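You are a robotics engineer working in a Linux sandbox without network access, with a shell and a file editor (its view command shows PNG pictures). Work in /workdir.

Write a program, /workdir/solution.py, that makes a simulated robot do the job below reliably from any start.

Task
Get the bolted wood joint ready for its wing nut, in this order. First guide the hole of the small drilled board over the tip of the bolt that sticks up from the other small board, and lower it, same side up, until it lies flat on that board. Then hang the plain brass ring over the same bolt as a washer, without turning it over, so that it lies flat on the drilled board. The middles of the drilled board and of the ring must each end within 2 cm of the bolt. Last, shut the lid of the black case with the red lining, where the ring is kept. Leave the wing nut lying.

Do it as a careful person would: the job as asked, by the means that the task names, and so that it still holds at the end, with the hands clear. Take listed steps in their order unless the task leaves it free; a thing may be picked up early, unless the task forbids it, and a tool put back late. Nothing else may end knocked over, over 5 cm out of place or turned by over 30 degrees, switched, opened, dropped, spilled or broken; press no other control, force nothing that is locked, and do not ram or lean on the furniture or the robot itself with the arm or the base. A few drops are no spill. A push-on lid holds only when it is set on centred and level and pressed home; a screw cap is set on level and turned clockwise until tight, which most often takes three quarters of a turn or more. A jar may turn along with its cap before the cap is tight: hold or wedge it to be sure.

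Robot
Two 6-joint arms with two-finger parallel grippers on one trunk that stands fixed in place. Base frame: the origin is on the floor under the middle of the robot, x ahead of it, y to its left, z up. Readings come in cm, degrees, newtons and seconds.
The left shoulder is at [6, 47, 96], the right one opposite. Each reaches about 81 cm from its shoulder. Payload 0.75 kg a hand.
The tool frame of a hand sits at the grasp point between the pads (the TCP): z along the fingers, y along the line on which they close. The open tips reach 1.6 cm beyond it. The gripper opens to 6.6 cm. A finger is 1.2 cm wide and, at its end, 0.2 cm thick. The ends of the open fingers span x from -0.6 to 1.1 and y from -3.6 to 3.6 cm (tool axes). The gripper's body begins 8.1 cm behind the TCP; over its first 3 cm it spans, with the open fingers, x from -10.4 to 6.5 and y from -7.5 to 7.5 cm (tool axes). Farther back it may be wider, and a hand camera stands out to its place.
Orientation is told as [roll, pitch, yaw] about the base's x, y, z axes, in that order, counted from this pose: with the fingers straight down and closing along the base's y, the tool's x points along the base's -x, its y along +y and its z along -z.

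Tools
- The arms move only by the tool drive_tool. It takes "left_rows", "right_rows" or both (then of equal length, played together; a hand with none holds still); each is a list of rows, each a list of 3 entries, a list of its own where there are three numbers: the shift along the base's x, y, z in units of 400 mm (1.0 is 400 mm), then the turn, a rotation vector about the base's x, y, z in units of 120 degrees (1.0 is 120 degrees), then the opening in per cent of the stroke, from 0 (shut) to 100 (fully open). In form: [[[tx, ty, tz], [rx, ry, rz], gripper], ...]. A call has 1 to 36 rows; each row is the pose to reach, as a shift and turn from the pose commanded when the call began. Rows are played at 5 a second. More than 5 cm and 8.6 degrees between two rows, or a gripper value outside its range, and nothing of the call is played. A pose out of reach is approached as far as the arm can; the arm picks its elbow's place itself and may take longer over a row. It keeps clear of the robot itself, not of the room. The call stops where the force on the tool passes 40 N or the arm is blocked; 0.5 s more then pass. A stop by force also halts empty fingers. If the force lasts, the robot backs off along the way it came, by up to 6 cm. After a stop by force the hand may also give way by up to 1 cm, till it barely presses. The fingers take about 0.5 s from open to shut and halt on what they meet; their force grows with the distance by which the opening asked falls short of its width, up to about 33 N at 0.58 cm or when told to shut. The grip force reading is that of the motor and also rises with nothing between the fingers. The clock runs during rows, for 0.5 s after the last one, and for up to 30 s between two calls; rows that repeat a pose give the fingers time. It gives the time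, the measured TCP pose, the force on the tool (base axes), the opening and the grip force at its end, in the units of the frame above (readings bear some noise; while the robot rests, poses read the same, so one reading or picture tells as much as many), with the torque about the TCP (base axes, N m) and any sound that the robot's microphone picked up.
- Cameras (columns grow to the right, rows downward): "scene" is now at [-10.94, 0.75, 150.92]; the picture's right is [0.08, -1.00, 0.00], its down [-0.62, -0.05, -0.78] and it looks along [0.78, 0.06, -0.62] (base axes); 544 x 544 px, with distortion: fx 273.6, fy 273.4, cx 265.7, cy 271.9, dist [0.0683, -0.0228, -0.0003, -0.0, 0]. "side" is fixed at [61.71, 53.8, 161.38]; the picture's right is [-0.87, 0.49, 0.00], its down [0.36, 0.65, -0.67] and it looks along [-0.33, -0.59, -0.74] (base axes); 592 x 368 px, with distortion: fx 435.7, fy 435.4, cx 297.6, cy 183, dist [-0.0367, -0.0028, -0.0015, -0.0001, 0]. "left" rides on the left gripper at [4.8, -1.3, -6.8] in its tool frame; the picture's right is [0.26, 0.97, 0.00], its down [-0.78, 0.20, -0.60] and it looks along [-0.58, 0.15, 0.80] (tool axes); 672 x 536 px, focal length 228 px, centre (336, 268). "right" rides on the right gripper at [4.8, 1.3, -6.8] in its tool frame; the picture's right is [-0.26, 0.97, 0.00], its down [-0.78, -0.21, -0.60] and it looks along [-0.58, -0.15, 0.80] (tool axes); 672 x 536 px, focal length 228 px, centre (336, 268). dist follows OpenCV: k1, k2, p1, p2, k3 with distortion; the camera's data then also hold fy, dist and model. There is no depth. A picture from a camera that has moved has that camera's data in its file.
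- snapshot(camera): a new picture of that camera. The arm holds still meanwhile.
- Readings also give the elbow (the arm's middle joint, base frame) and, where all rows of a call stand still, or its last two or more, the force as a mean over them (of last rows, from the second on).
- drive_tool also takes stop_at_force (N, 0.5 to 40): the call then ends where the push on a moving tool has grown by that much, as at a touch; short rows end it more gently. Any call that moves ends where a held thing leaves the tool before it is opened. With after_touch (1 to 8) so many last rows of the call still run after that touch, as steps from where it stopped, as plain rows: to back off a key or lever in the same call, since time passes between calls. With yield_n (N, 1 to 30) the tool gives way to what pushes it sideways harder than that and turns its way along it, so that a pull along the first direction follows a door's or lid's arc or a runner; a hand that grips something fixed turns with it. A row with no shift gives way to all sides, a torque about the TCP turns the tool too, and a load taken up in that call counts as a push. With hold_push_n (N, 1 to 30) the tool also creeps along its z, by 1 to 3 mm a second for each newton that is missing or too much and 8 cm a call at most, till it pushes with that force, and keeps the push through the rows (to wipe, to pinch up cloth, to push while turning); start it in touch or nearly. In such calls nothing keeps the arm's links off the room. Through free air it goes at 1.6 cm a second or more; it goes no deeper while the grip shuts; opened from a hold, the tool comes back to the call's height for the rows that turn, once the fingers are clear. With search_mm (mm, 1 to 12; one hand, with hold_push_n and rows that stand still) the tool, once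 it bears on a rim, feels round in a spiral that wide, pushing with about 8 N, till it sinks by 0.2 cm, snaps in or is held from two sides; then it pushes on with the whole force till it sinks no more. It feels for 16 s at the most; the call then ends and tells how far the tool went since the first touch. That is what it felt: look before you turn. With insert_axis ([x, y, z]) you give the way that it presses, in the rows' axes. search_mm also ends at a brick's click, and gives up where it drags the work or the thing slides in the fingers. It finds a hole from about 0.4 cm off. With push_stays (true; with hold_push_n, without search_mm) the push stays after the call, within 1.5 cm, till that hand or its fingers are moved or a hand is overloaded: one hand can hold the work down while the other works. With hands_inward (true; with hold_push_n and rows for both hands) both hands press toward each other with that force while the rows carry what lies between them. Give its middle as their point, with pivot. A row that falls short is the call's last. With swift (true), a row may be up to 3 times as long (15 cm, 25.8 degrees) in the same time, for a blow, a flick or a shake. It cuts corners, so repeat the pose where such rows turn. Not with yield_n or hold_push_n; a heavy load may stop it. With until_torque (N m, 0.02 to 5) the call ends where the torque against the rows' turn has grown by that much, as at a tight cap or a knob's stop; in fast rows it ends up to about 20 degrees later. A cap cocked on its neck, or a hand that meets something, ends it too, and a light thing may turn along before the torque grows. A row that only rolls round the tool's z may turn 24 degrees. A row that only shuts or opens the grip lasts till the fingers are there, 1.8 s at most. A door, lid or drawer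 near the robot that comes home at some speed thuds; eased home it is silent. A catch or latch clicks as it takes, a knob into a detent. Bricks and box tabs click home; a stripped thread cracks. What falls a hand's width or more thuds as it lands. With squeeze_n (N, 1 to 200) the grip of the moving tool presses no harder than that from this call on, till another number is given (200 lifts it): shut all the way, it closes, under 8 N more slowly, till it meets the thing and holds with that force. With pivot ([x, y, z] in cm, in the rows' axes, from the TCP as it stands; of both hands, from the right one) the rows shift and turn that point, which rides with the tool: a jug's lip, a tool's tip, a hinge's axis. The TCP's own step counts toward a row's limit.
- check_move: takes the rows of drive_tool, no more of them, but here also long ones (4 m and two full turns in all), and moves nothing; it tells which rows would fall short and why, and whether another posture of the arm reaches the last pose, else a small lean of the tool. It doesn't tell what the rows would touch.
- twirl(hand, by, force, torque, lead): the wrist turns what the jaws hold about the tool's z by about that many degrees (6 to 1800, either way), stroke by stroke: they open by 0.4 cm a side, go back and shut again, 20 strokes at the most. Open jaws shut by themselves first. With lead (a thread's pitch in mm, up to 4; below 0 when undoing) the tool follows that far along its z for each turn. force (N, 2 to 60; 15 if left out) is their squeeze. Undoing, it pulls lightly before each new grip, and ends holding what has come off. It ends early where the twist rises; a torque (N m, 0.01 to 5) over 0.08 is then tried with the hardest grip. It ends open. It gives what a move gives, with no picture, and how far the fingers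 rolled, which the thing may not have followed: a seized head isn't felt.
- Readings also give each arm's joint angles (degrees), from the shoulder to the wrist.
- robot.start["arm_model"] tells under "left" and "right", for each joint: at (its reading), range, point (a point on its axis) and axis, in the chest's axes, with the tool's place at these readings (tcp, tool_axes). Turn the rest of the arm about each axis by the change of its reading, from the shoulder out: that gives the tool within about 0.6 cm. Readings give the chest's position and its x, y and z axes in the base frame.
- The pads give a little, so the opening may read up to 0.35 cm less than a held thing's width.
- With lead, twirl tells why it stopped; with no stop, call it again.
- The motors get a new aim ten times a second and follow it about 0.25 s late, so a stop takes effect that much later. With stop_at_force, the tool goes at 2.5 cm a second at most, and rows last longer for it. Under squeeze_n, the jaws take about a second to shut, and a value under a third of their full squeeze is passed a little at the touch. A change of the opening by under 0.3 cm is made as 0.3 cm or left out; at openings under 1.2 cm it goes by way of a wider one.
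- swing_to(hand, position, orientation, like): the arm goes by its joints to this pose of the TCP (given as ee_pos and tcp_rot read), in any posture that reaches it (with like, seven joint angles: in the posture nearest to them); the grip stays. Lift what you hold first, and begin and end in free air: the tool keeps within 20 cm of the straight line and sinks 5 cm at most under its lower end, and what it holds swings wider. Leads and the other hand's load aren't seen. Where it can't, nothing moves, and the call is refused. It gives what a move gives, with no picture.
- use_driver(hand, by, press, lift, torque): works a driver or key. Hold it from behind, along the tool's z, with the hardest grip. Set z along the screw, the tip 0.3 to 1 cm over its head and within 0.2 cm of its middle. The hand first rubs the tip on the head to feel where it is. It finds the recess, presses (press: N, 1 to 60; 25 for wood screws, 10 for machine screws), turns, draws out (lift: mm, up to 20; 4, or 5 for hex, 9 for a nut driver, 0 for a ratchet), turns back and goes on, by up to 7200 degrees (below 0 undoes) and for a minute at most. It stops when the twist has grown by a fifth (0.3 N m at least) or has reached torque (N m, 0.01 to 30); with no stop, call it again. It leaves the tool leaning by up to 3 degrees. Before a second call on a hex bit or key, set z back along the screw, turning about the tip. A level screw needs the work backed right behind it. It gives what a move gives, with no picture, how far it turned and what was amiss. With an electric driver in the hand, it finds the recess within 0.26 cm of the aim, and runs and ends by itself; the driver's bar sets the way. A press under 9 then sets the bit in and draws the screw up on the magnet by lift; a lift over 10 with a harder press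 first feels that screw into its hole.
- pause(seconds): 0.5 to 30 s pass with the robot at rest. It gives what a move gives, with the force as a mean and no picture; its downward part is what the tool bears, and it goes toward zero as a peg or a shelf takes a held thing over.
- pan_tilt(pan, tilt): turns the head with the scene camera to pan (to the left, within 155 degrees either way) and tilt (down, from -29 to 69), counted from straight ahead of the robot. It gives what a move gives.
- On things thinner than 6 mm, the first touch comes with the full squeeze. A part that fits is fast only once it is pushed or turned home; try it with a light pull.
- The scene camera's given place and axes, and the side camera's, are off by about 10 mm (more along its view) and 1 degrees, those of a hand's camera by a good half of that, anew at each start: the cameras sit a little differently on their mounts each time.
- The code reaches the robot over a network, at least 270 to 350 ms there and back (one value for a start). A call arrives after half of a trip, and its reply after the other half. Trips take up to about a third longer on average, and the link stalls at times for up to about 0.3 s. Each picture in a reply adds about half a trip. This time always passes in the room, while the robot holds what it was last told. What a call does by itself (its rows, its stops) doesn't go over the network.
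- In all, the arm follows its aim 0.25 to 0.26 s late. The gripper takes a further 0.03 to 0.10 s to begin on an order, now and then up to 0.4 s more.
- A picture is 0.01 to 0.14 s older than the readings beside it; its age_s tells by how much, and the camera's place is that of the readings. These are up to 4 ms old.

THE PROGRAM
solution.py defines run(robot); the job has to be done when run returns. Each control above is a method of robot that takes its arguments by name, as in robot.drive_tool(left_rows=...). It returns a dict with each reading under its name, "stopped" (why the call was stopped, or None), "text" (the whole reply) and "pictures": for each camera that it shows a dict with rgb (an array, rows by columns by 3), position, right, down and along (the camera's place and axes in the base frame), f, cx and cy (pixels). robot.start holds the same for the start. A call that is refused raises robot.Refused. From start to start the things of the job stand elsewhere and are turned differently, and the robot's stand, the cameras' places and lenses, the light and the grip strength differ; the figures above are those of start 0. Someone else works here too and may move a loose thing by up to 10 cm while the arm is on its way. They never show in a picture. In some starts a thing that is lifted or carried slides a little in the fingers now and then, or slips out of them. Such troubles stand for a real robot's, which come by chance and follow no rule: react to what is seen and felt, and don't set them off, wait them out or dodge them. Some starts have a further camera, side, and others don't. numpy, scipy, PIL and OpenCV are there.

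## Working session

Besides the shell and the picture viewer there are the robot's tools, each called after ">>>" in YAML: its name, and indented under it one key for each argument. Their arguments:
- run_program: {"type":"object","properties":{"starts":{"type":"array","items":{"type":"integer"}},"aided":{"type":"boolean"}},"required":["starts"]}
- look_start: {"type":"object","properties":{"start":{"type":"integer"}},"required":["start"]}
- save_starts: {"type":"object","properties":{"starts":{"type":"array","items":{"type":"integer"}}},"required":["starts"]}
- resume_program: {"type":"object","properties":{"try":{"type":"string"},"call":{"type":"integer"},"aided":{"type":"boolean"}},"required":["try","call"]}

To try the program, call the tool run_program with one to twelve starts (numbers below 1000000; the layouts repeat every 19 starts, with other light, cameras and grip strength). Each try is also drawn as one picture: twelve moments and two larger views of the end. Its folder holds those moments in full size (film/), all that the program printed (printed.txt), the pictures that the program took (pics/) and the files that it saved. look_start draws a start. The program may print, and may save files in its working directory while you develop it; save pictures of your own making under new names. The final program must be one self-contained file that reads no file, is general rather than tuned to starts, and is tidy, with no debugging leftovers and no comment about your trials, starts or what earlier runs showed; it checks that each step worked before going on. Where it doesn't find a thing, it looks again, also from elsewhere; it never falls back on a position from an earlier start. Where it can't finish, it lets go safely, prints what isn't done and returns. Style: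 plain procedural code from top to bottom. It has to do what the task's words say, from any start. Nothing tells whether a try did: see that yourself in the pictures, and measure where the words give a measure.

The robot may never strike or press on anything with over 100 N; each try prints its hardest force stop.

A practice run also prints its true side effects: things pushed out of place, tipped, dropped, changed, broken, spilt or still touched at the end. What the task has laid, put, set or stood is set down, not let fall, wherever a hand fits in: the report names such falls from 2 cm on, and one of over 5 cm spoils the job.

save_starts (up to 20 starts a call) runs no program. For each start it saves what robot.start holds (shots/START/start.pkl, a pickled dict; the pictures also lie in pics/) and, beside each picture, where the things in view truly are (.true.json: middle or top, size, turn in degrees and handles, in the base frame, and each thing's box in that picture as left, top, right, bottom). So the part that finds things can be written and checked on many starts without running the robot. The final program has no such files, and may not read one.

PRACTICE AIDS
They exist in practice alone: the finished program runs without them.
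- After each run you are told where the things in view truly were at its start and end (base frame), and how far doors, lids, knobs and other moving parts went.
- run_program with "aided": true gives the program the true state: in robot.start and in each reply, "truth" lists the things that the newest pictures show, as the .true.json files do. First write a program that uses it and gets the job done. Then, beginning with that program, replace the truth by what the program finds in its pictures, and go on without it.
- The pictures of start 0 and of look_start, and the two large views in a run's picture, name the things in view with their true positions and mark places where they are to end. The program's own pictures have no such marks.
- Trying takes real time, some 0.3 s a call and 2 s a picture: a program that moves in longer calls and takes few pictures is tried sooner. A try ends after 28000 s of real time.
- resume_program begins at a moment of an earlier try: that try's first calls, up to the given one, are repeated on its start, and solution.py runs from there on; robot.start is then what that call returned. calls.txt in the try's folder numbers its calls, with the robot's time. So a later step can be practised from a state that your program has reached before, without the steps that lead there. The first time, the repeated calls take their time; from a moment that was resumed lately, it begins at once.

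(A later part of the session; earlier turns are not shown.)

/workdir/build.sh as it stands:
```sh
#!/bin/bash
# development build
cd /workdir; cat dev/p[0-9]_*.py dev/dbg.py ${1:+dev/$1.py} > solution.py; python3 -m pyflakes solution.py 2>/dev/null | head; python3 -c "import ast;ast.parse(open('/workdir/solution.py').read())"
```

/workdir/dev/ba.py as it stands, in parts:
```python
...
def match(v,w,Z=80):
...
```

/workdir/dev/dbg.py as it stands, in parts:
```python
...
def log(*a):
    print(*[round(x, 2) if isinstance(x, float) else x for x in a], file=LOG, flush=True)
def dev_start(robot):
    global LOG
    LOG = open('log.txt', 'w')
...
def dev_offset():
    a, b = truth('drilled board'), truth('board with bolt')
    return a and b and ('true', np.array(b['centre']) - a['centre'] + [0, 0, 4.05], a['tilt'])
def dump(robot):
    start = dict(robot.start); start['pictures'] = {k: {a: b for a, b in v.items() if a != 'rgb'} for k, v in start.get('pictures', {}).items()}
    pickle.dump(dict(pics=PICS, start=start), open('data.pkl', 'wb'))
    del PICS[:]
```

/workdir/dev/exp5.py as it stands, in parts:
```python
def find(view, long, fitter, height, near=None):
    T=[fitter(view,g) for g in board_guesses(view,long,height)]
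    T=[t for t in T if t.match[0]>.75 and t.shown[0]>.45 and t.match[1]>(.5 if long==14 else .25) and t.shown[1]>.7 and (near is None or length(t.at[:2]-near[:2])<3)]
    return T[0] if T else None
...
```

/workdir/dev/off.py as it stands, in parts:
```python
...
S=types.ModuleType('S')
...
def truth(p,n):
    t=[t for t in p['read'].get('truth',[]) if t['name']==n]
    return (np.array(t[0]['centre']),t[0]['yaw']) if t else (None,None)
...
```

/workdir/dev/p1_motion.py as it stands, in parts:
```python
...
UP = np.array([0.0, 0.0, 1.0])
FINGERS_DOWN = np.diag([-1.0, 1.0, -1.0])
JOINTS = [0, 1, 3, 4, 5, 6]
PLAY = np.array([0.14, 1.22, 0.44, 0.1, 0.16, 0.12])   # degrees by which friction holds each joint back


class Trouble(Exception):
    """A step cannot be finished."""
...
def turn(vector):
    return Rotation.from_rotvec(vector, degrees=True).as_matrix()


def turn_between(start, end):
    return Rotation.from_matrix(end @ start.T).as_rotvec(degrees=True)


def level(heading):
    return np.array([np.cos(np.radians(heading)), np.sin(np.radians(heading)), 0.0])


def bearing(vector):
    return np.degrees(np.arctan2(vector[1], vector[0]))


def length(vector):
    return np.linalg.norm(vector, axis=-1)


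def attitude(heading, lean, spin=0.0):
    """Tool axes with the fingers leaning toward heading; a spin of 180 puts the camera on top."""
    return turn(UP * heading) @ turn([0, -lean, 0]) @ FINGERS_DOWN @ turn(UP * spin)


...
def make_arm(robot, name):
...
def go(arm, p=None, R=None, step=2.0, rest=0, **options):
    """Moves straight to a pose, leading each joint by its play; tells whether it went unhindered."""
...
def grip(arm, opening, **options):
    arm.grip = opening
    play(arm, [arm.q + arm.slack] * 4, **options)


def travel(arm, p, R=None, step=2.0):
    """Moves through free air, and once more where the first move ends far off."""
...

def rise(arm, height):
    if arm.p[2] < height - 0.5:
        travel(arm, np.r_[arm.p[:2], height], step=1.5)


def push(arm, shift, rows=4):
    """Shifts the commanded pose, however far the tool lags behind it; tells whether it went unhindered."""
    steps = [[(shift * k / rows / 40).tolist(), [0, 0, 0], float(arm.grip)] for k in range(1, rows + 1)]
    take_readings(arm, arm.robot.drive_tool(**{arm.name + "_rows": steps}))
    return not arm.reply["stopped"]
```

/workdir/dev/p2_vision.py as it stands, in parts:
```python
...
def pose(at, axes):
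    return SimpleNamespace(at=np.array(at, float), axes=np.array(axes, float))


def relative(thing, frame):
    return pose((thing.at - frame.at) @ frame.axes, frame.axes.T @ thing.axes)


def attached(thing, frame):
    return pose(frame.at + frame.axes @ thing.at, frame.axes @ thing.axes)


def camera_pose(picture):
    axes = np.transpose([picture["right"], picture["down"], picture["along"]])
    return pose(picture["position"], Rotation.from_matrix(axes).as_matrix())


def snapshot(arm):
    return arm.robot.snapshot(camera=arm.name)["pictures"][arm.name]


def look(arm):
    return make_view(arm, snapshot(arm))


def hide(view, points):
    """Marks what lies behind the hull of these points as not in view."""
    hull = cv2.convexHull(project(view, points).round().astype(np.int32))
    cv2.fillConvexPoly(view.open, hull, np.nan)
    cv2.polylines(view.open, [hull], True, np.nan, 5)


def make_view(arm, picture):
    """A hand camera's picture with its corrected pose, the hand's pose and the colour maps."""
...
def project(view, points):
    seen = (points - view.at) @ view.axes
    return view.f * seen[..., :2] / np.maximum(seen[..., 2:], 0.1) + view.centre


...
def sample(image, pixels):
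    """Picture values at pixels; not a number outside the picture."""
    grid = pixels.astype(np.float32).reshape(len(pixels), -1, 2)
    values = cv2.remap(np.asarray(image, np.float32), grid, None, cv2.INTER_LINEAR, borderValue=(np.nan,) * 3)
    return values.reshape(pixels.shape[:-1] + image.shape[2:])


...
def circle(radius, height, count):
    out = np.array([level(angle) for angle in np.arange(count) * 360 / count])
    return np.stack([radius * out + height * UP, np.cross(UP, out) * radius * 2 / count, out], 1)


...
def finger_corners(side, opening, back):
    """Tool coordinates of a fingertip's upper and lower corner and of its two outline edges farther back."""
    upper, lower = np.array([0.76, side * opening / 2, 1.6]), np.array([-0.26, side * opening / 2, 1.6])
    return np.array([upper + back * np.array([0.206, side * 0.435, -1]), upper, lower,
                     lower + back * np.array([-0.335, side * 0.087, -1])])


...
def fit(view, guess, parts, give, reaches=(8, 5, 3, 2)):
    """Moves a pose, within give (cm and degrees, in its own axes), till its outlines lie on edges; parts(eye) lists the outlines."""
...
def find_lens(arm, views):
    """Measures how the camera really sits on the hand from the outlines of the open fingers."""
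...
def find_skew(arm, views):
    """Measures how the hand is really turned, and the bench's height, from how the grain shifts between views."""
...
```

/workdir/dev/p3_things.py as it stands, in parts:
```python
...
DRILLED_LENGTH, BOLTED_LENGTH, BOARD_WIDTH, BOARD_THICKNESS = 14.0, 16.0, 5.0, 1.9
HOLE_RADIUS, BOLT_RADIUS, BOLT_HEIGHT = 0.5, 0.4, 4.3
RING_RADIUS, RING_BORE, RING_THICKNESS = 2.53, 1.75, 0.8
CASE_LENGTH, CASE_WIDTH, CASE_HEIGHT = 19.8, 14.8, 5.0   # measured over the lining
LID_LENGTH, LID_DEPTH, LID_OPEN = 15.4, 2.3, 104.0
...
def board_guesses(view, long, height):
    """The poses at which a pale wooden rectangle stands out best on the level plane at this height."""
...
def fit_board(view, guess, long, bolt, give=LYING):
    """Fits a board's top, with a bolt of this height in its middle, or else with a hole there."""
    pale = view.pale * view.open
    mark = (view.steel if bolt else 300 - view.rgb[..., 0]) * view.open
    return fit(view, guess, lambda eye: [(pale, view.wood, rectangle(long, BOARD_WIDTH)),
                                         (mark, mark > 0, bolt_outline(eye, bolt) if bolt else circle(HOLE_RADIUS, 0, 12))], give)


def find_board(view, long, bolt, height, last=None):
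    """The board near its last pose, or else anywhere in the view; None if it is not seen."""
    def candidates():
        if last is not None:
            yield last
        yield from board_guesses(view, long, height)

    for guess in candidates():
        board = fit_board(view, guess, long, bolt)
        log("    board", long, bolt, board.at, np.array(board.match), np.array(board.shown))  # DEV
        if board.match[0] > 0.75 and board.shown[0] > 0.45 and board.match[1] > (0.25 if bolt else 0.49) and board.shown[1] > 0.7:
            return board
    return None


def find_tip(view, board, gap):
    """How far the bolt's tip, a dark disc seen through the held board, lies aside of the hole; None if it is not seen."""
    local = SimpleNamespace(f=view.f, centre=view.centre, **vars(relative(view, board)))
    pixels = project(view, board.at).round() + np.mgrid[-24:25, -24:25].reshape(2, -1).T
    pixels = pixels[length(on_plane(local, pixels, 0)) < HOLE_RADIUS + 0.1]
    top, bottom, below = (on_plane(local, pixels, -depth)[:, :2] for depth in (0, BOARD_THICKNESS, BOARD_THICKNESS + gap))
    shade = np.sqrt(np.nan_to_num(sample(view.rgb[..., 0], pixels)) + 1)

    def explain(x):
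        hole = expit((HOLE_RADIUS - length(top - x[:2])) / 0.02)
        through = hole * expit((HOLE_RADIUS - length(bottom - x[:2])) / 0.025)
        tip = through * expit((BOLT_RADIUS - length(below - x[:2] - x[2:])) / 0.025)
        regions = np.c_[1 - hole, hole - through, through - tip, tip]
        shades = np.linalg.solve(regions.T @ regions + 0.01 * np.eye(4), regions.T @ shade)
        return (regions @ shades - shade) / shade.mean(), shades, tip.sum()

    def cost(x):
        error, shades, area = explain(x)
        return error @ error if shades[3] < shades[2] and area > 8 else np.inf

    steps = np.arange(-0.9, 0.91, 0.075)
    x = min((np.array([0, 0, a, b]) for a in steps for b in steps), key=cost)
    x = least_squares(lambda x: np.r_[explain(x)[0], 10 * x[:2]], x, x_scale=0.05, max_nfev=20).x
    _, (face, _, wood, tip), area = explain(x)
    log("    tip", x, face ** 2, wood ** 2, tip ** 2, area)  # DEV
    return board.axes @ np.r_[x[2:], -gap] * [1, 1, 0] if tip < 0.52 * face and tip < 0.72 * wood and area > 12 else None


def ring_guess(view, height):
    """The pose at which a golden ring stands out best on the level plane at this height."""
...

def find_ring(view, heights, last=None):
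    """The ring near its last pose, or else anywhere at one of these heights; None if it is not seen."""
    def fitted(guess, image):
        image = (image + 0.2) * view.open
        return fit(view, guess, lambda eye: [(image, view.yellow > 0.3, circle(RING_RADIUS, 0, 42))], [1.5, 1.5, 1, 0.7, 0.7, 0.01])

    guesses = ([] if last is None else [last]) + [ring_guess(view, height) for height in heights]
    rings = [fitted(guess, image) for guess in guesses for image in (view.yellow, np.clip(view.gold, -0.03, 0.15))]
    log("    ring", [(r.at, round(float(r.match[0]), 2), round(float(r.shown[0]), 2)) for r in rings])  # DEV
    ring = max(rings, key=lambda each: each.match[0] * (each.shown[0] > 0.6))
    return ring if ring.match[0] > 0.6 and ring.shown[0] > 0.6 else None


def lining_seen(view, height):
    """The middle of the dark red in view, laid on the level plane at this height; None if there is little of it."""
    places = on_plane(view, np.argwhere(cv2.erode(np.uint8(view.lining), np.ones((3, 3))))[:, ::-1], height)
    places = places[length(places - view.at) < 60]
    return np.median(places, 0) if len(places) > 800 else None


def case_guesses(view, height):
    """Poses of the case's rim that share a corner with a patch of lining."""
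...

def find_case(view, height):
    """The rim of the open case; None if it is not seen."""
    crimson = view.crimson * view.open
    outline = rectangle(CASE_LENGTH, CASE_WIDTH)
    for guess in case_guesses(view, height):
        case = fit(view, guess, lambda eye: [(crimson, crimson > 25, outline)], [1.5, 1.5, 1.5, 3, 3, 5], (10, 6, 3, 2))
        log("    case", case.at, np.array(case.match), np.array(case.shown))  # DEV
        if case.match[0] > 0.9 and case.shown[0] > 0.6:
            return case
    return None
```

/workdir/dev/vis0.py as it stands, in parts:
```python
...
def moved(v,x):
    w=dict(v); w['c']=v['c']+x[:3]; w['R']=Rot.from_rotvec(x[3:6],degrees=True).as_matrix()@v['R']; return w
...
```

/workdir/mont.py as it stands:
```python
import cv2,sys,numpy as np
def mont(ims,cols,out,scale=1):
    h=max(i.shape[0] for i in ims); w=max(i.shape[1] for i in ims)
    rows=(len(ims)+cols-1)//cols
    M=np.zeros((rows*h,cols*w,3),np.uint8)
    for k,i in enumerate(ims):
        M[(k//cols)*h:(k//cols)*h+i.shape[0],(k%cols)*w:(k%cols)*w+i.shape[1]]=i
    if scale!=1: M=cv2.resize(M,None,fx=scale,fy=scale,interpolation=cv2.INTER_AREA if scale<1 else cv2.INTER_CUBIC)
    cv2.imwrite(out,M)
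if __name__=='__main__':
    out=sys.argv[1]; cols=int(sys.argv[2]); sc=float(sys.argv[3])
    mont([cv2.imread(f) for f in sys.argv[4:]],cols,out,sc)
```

View /workdir/v/a.png

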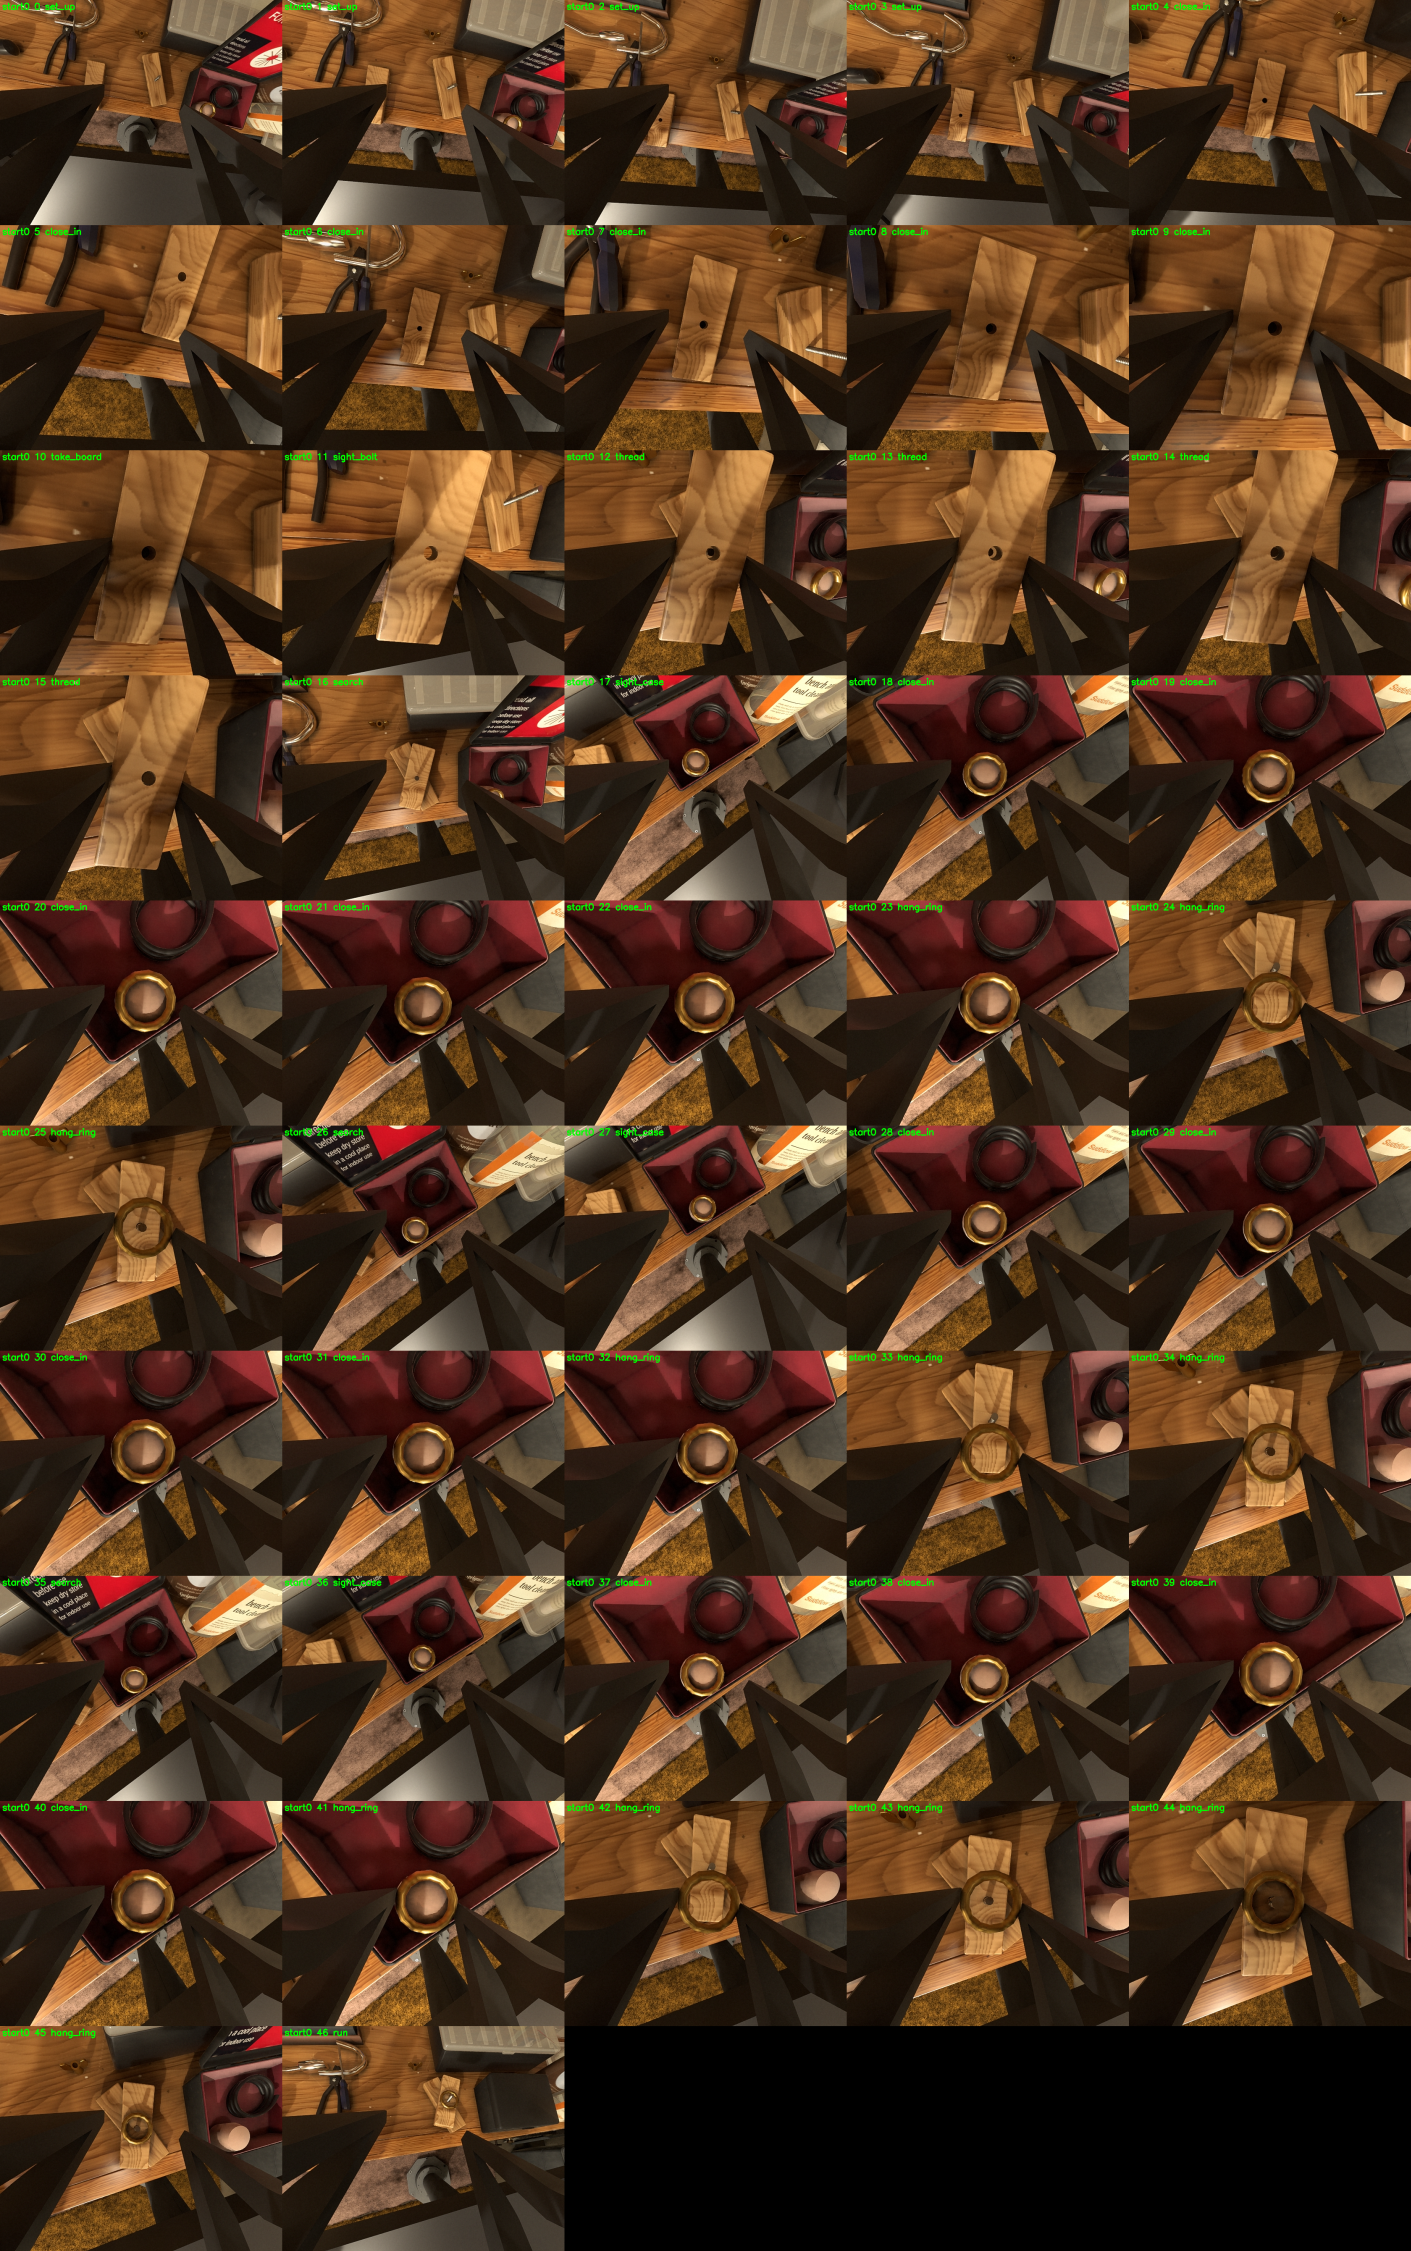

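View /workdir/start0/pics/000_scene.png

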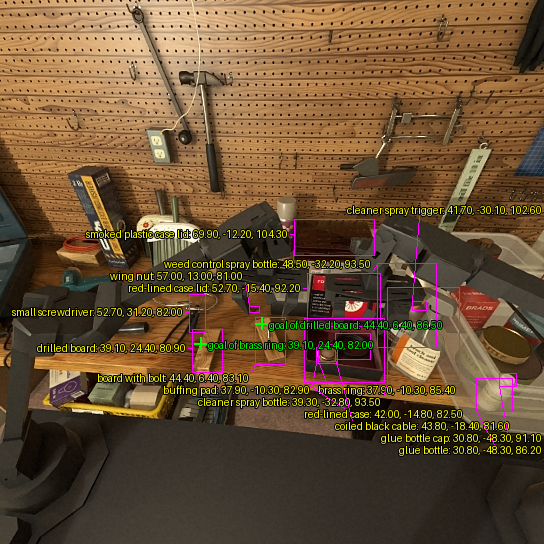

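```bash
cd /workdir && cp dev/p4_task.py dev/old_p4_012.txt && python3 - <<'E'
import re
f='dev/p1_motion.py'; s=open(f).read()
s=s.replace('''def rise(arm, height):
    if arm.p[2] < height - 0.5:
        travel(arm, np.r_[arm.p[:2], height], step=1.5)
''','''def within_reach(arm, p, R):
    """The point nearest to p, level with it, that the arm reaches with these tool axes."""
    wrist = p - HAND_LENGTH * R[:, 2] - arm.shoulder
    room = np.sqrt(max(ARM_LENGTH ** 2 - wrist[2] ** 2, 0))
    return p - max(length(wrist[:2]) - room, 0) * level(bearing(wrist))


def rise(arm, height, step=1.5):
    if arm.p[2] < height - 0.5:
        travel(arm, within_reach(arm, np.r_[arm.p[:2], height], arm.R), step=step)
''')
s=s.replace('''JOINTS = [0, 1, 3, 4, 5, 6]
''','''JOINTS = [0, 1, 3, 4, 5, 6]
ARM_LENGTH, HAND_LENGTH, STROKE = 59.5, 20.0, 6.6   # shoulder to wrist, wrist to grasp point, widest opening
''')
open(f,'w').write(s)

f='dev/p3_things.py'; s=open(f).read()
a=s.index('def find_board('); b=s.index('def find_tip(')
s=s[:a]+'''def find_board(view, long, bolt, height, last=None):
    """The board near its last pose, or else anywhere in the view, its top at this height; None if it is not seen."""
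    def candidates():
        if last is not None:
            yield last
        yield from board_guesses(view, long, height)

    for guess in candidates():
        board = fit_board(view, guess, long, bolt)
        log("    board", long, bolt, board.at, round(board.at[2] - height, 2), np.array(board.match), np.array(board.shown))  # DEV
        outlined = board.match[0] > 0.65 and board.shown[0] > 0.45 and -0.9 < board.at[2] - height < 0.65
        marked = board.match[1] > (0.25 if bolt else 0.49) and board.shown[1] > 0.7
        if outlined and (marked or guess is last and board.match[0] > 0.8):
            return board
    return None


'''+s[b:]
a=s.index('def find_ring('); b=s.index('def lining_seen(')
s=s[:a]+'''def fit_ring(view, guess, give=(1.5, 1.5, 1, 0.7, 0.7, 0.01)):
    gold = (np.clip(view.gold, -0.03, 0.15) + 0.2) * view.open
    return fit(view, guess, lambda eye: [(gold, view.yellow > 0.3, circle(RING_RADIUS, 0, 42))], give)


def find_ring(view, heights, last=None):
    """The ring near its last pose, or else anywhere at one of these heights; None if it is not seen."""
    guesses = ([] if last is None else [last]) + [ring_guess(view, height) for height in heights]
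    rings = [fit_ring(view, guess) for guess in guesses]
    log("    ring", [(r.at, round(float(r.match[0]), 2), round(float(r.shown[0]), 2)) for r in rings])  # DEV
    ring = max(rings, key=lambda each: each.match[0] * (each.shown[0] > 0.6))
    return ring if ring.match[0] > 0.55 and ring.shown[0] > 0.6 else None


'''+s[b:]
s=s.replace('''def find_case(view, height):
    """The rim of the open case; None if it is not seen."""''','''def find_case(view, height, last=None):
    """The rim of the open case near its last pose, or else anywhere in the view; None if it is not seen."""''')
s=s.replace("for guess in case_guesses(view, height):\n        case","for guess in ([] if last is None else [last]) + case_guesses(view, height):\n        case")
open(f,'w').write(s)
E
cat > dev/p4_task.py <<'E'


# ---------------------------------------------------------------- looking round and handling

LEAN = 30.0   # with this lean the hand's camera looks straight down past the fingertips
OVERHEAD = attitude(0, LEAN, 180)
LOOKOUTS = [(38, 14), (44, 16), (42, 20), (36, 26), (36, 5), (48, 26), (46, 6), (30, 16)]


def set_up(left, right, scene):
    """Clears the view, turns the left hand's camera to the top, measures how it sits and looks for the boards."""
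    travel(right, [22, -30, 116], attitude(0, 0))
    travel(left, [34, 14, 110], attitude(0, 10, 90))
    travel(left, [36, 12, 105], OVERHEAD)
    left.eye = left.lens = relative(camera_pose(snapshot(left)), pose(left.p, left.R))
    pictures = []
    for spot in LOOKOUTS[:3]:
        travel(left, [*spot, left.bench + 20], OVERHEAD)
        pictures.append(snapshot(left))
    find_lens(left, [make_view(left, picture) for picture in pictures])
    for _ in range(2):
        n = find_skew(left, [make_view(left, picture) for picture in pictures])
    log("skew", n, turn_between(np.eye(3), left.skew), left.bench, left.lens.at)  # DEV
    for picture in pictures[::-1]:
        view = make_view(left, picture)
        scene.drilled = scene.drilled or see_drilled(left, view)
        scene.bolted = scene.bolted or see_bolted(left, view)


def search(arm, find, name):
    """Looks for a thing from where the hand is, then from each lookout."""
    thing = find(look(arm))
    for spot in LOOKOUTS:
        if thing is not None:
            return thing
        rise(arm, arm.bench + 20)
        travel(arm, [*spot, arm.bench + 20], OVERHEAD)
        thing = find(look(arm))
    if thing is None:
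        raise Trouble(f"{name} was not found")
    return thing


def least_heading(arm, p):
    """The heading farthest to the right that the wrist allows at p with the camera on top."""
    return bearing(p - arm.shoulder) + 12


def stretched(arm, p):
    """Tool axes with which the arm reaches far out to p."""
    lean = np.degrees(np.arcsin(np.clip((length((p - arm.shoulder)[:2]) - ARM_LENGTH + 1.2) / HAND_LENGTH, 0, 0.8)))
    return attitude(least_heading(arm, p), max(LEAN, lean), 180)


def close_in(arm, thing, grasp, follow, heights):
    """Comes down on a thing by stages, looking after each, and starts over where it has been moved."""
    stage = 0
    for _ in range(20):
        aim = grasp(thing)
        travel(arm, aim.at + heights[stage] * UP, aim.axes, step=2.0 if heights[stage] > 3 else 0.8)
        before, thing = thing, follow(look(arm), thing)
        if thing is None:
            break
        off = grasp(thing).at + heights[stage] * UP - arm.p
        log("  close", heights[stage], thing.at, np.degrees(thing.axes[:2, 2]), off)  # DEV
        if length(thing.at - before.at) > 1.5:
            rise(arm, aim.at[2] + heights[0])
            stage = 0
        elif stage < len(heights) - 1:
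            stage += length(off[:2]) < 0.4 + 0.3 * heights[stage + 1]
        elif np.abs(off).max() < 0.22:
            return thing
    raise Trouble("the hand could not close in")


def take(arm, at, width):
    """Shuts the fingers on a level thing of this width and notes how it sits in the hand."""
    arm.origin = pose(arm.p, arm.R)
    grip(arm, 0)
    log("  grip", arm.opening)  # DEV
    if abs(arm.opening - width) > 0.4:
        raise Trouble("the grasp missed")
    across = -arm.origin.axes[:, 1]
    ahead = level(bearing(across) - 90)
    arm.held = relative(pose(at, np.c_[ahead, across, np.cross(ahead, across)]), arm.origin)
    arm.held.at[1] = 0.0


def check_hold(arm):
    if arm.opening < 3:
        raise Trouble("the thing slipped out of the fingers")


def carry(arm, at, heading, step=2.0):
    """Brings the held thing, level, to a place and heading."""
    check_hold(arm)
    R = turn(UP * heading) @ arm.held.axes.T
    travel(arm, at - R @ arm.held.at, R, step)
    check_hold(arm)


def sink(arm, at, heading, step):
    """Lets the held thing down toward a place; tells by how much it stays above it."""
    R = turn(UP * heading) @ arm.held.axes.T
    go(arm, at - R @ arm.held.at, R, step, rest=1)
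    check_hold(arm)
    return (arm.p + arm.R @ arm.held.at - at)[2]


def set_down(arm, at, heading):
    """Lowers the held thing till it bears lightly at this place, and lets go of it."""
    for _ in range(3):
        above = sink(arm, at - 0.4 * UP, heading, 0.4) - 0.4
        log("  lower", above, dev_offset())  # DEV
        if above < 0.6:
            look(arm)  # DEV
            return release(arm)
    raise Trouble("the thing did not go down")


def release(arm):
    """Opens the fingers a little, lifts them off the thing and rises clear."""
    grip(arm, min(100, 100 * (arm.opening + 1.6) / STROKE))
    arm.held = None
    rise(arm, arm.p[2] + 2.5, step=0.6)
    arm.grip = 100
    rise(arm, arm.bench + 14)


def let_go(arm):
    """Sets what the hand holds back where it was taken, opens the fingers and rises clear."""
    if arm.held is not None and arm.opening > 3:
        height = max(arm.bench + 10, arm.origin.at[2] + 3)
        go(arm, within_reach(arm, np.r_[arm.p[:2], height], arm.R), step=1.0)
        go(arm, np.r_[arm.origin.at[:2], height], arm.origin.axes)
        go(arm, arm.origin.at, arm.origin.axes, step=0.8)
    release(arm)


def attempt(step, arm, *details):
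    """Does a step; after trouble it lets go and begins the step again, a few times."""
    for tries_left in range(4, -1, -1):
        try:
            return step(arm, *details)
        except Trouble as trouble:
            log("TROUBLE", trouble, arm.reply["t"], arm.p, arm.opening, arm.heard)  # DEV
            look(arm)  # DEV
            let_go(arm)
            if not tries_left:
                raise


# ---------------------------------------------------------------- the drilled board

def see_drilled(arm, view, last=None):
    return find_board(view, DRILLED_LENGTH, 0, arm.bench + BOARD_THICKNESS, last)


def see_bolted(arm, view, last=None):
    return find_board(view, BOLTED_LENGTH, BOLT_HEIGHT, arm.bench + BOARD_THICKNESS, last)


def see_joint(arm, view, last=None):
    return find_board(view, DRILLED_LENGTH, BOLT_HEIGHT - BOARD_THICKNESS, arm.bench + 2 * BOARD_THICKNESS, last)


def see_held_board(arm):
    """Looks, follows the board's slides in the fingers and masks it; gives the view and the board."""
    view = look(arm)
    board = fit_board(view, attached(arm.held, view.hand), DRILLED_LENGTH, 0, [1, 0.1, 1, 0.1, 3, 0.1])
    log("    held", relative(board, view.hand).at, np.degrees(board.axes[:2, 2]), np.array(board.match))  # DEV
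    if board.match[0] > 0.55:
        arm.held = relative(board, view.hand)
    board = attached(arm.held, view.hand)
    corners = np.array([[a * DRILLED_LENGTH / 2, b * BOARD_WIDTH / 2, 0] for a in (-1, 1) for b in (-1, 1)])
    hide(view, board.at + corners @ board.axes.T)
    return view, board


def take_board(arm, board):
    """Grasps the drilled board across its middle, the camera over the hole."""
    def grasp(board):
        least = least_heading(arm, board.at)
        heading = max(least, (bearing(board.axes[:, 0]) - least + 25) % 180 + least - 25)
        ahead = np.clip((OVERHEAD @ arm.lens.at)[0], 0.2, 0.9)
        return pose(board.at - ahead * level(heading), attitude(heading, LEAN, 180))

    board = close_in(arm, board, grasp, lambda view, last: see_drilled(arm, view, last), (11, 5, 2.2, 0))
    arm.bench = board.at[2] - BOARD_THICKNESS
    take(arm, board.at, BOARD_WIDTH)
    see_held_board(arm)


def clear_heading(arm, view, bolted):
    """The heading at which the drilled board has most room beyond the bolt."""
    least = least_heading(arm, bolted.at)
    clutter = (~view.wood | (view.gold > 0.12)) * view.open
    spots = np.array([[a, b, 0] for a in np.arange(4, 8.6, 0.25) for b in np.arange(-3.75, 3.8, 0.25)])

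    def crowding(heading):
        covered = np.nan_to_num(sample(clutter, project(view, bolted.at + spots @ turn(UP * heading).T)))
        return covered.mean() + 0.001 * abs(heading - least - 15)

    return min(least + np.arange(0, 90, 5), key=crowding)


def sight_bolt(arm, bolted, height):
    """Finds the bolt from beside it, where the held board does not hide it; gives its board and a heading."""
    spots = [np.array([x - 2, y + 8, height]) for x, y in LOOKOUTS]
    if bolted is not None:
        spots = [np.r_[bolted.at[:2], height] + [back, aside, 0] for back, aside in ((-2, 13), (-6, 17))] + spots
    for spot in spots:
        carry(arm, spot, max(-10, least_heading(arm, spot)))
        view, _ = see_held_board(arm)
        found = see_bolted(arm, view, bolted)
        if found is not None:
            return found, clear_heading(arm, view, found)
    raise Trouble("the bolt was not found")


def hover(arm, tip, gap, heading):
    """Holds the hole this far over the tip's supposed place; gives the tip as seen through it and how far off it is."""
    carry(arm, tip + (BOARD_THICKNESS + gap) * UP, heading, step=2.0 if gap > 1 else 0.5)
    view, board = see_held_board(arm)
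    mouth = board.at - BOARD_THICKNESS * board.axes[:, 2]
    aside = find_tip(view, board, max(mouth[2] - tip[2], 0))
    log("  hover", gap, mouth - tip, aside, dev_offset())  # DEV
    return (None, None) if aside is None else (np.r_[(mouth + aside)[:2], tip[2]], length(aside))


def thread(arm, guess, heading):
    """Lines the hole up with the bolt's tip and sinks it on; gives the tip's place, or None if it is not there."""
    for shift in [0 * UP] + [0.8 * level(heading + angle) for angle in (90, 180, 270, 0)]:
        tip, _ = hover(arm, guess + shift, 1.3, heading)
        if tip is not None:
            break
    for _ in range(25):
        if tip is not None:
            tip, off = hover(arm, tip, 0.6, heading)
        if tip is None:
            return None
        if off < 0.15 and all(sink(arm, tip + (BOARD_THICKNESS - depth) * UP, heading, 0.25) < 0.45 for depth in (0.7, 1.5)):
            return tip
    raise Trouble("the hole did not go over the bolt")


def step_back(arm, joint):
    """Takes the empty hand to where it sees the joint and its bolt at a slant."""
    heading = least_heading(arm, joint.at) + 10
    travel(arm, joint.at - 5 * level(heading) + 9 * UP, attitude(heading, LEAN, 180))


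def mount_board(arm, scene):
    """Puts the drilled board over the bolt."""
    board, scene.drilled = scene.drilled, None
    take_board(arm, board or search(arm, lambda view: see_drilled(arm, view), "the drilled board"))
    top = arm.bench + BOARD_THICKNESS
    height = top + BOLT_HEIGHT + BOARD_THICKNESS + 1.6
    rise(arm, height)
    for _ in range(4):
        scene.bolted, heading = sight_bolt(arm, scene.bolted, height)
        log("bolt", scene.bolted.at, heading)  # DEV
        tip = thread(arm, np.r_[scene.bolted.at[:2], top + BOLT_HEIGHT], heading)
        if tip is not None:
            break
        rise(arm, height)
    else:
        raise Trouble("the bolt did not show through the hole")
    joint = pose(np.r_[tip[:2], top + BOARD_THICKNESS], turn(UP * heading))
    set_down(arm, joint.at, heading)
    step_back(arm, joint)
    scene.joint = search(arm, lambda view: see_joint(arm, view, joint), "the drilled board on the bolt")
    log("joint", scene.joint.at - joint.at)  # DEV


# ---------------------------------------------------------------- the ring

def sight_case(arm):
    """Finds the open case and leaves the hand over its near corner; gives the case and the view."""
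    height = arm.bench + CASE_HEIGHT
    rise(arm, arm.bench + 18)
    red = search(arm, lambda view: lining_seen(view, height), "the case")
    for back, up in ((13, 13), (13, 13), (17, 15), (11, 17)):
        spot = red - back * level(least_heading(arm, red) + 4) + up * UP
        R = stretched(arm, spot + 7 * level(least_heading(arm, red)))
        travel(arm, within_reach(arm, spot, R), R)
        view = look(arm)
        case = find_case(view, height)
        if case is not None:
            return case, view
        again = lining_seen(view, height)
        red = red if again is None else again
    raise Trouble("the case was not found")


def take_ring(arm, ring):
    """Grasps the ring across its outside with the fingertips."""
    def grasp(ring):
        R = stretched(arm, ring.at)
        return pose(ring.at - 0.13 * level(least_heading(arm, ring.at)) - 0.35 * UP - R @ finger_corners(0, 0, 0)[2], R)

    ring = close_in(arm, ring, grasp, lambda view, last: find_ring(view, [last.at[2]], last), (4.5, 1.8, 0))
    log("  ring true", truth("brass ring") and ring.at - truth("brass ring")["centre"], arm.bench - 80)  # DEV
    take(arm, ring.at, 2 * RING_RADIUS)


def hang_ring(arm, scene):
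    """Takes the ring and lays it round the bolt."""
    scene.case, view = sight_case(arm)
    ring = find_ring(view, [scene.case.at[2] + RING_THICKNESS / 2])
    if ring is None:
        ring = search(arm, lambda view: find_ring(view, arm.bench + RING_THICKNESS / 2 + np.array([0, 1.9, 3.8, 5])), "the ring")
    take_ring(arm, ring)
    rise(arm, max(arm.p[2] + 3, arm.bench + 9), step=0.8)
    for back, up in ((4, 6), (0, 4)):
        heading = least_heading(arm, scene.joint.at) + 5
        carry(arm, scene.joint.at - back * level(heading) + up * UP, heading)
        view = look(arm)
        held = fit_ring(view, attached(arm.held, view.hand), [1, 0.1, 1, 0.1, 5, 0.01])  # DEV
        log("  held ring", relative(held, view.hand).at - arm.held.at, np.degrees(held.axes[:2, 2]), np.array(held.match))  # DEV
        joint = see_joint(arm, view, scene.joint)
        if joint is None:
            raise Trouble("the joint is not where it was")
        log("  joint", joint.at - scene.joint.at)  # DEV
        scene.joint = joint
    place = joint.at + RING_THICKNESS / 2 * UP
    set_down(arm, place, heading)
    step_back(arm, joint)
    view = look(arm)
    ring, joint = find_ring(view, [place[2]], pose(place, np.eye(3))), see_joint(arm, view, joint)
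    log("  ring laid", ring and ring.at - place, joint and joint.at - place)  # DEV


# ---------------------------------------------------------------- the lid

def shut_lid(arm, case):
    """Eases the lid down between the open fingers, then presses it till its catch clicks."""
    back = level(bearing(case.axes[:, 1] * np.sign(case.axes[:, 1] @ case.at)))
    aside = np.cross(UP, back)
    hinge = case.at + LID_LENGTH / 2 * back + aside

    def on_lid(angle, along, out):
        return hinge + turn(aside * angle) @ (out * UP - along * back)

    heading = bearing(hinge + 8 * back - arm.shoulder)
    down = attitude(heading, 33)[:, 2]
    far = np.cross(down, aside) / length(np.cross(down, aside))
    R = np.c_[np.cross(down, far), -far, down]
    start = on_lid(LID_OPEN, LID_LENGTH, LID_DEPTH) + 2 * back - 2 * UP - 1.6 * down - 3.3 * far
    travel(arm, np.r_[(hinge - 20 * back + 4 * aside)[:2], hinge[2] + 27], R)
    travel(arm, start + 7 * UP, R)
    travel(arm, start, R, step=1.0)
    for angle in (95, 82, 70):
        go(arm, on_lid(angle, LID_LENGTH, LID_DEPTH) + 1.2 * down - 3.3 * far, R, step=1.0)
    for angle in (45, 30, 15):
        go(arm, on_lid(angle, LID_LENGTH, 0) + 0.4 * down + 3.3 * far, R, step=1.0)
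    go(arm, arm.p - 3.5 * back - 0.5 * UP, R, step=0.4)
    travel(arm, arm.p + 4 * UP)
    arm.grip = 0
    R = attitude(heading + 10, 10)
    travel(arm, on_lid(0, LID_LENGTH - 1.8, LID_DEPTH + 2.5) - 1.6 * R[:, 2], R)
    depth = 0
    while "click" not in arm.heard and depth < 12 and push(arm, -(1.5 if depth < 1 else 0.6) * UP):
        depth += 1.5 if depth < 1 else 0.6
        log("  press", depth, arm.p, arm.reply["right_wrist_force"], arm.heard)  # DEV
    push(arm, (depth + 8) * UP, 10)
    if "click" not in arm.heard:
        raise Trouble("the lid's catch did not click")


def run(robot):
    dev_start(robot)  # DEV
    left, right = make_arm(robot, "left"), make_arm(robot, "right")
    scene = SimpleNamespace(drilled=None, bolted=None, joint=None, case=None)
    try:
        set_up(left, right, scene)
        attempt(mount_board, left, scene)
        attempt(hang_ring, left, scene)
        rise(left, left.bench + 18)
        travel(left, [34, 12, left.bench + 20], attitude(-30, 45, 180))
        case = find_case(look(left), scene.case.at[2], scene.case)  # DEV
        log("case again", case and case.at - scene.case.at)  # DEV
        travel(left, [34, 18, left.bench + 20], attitude(-20, 45, 180))
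        shut_lid(right, scene.case)
        look(left)  # DEV
    except (Trouble, robot.Refused) as trouble:
        print("Not done:", trouble)
    finally:  # DEV
        dump(robot)  # DEV
E
./build.sh; python3 - <<'E'
import sys; sys.path.insert(0,'/workdir/dev')
from off import *
d=S.attitude(40,33)[:,2]; a=np.array([0,1.,0])
far=np.cross(a,d)/S.length(np.cross(a,d))*-1; print(np.c_[np.cross(-far,d),-far,d])
far=np.cross(d,a)/S.length(np.cross(d,a)); print(np.c_[np.cross(d,far),-far,d])
E
```

```text
[[ 0.16 -0.9   0.42]
 [-0.94  0.    0.35]
 [-0.31 -0.45 -0.84]]
[[ 0.16 -0.9   0.42]
 [-0.94  0.    0.35]
 [-0.31 -0.45 -0.84]]
```

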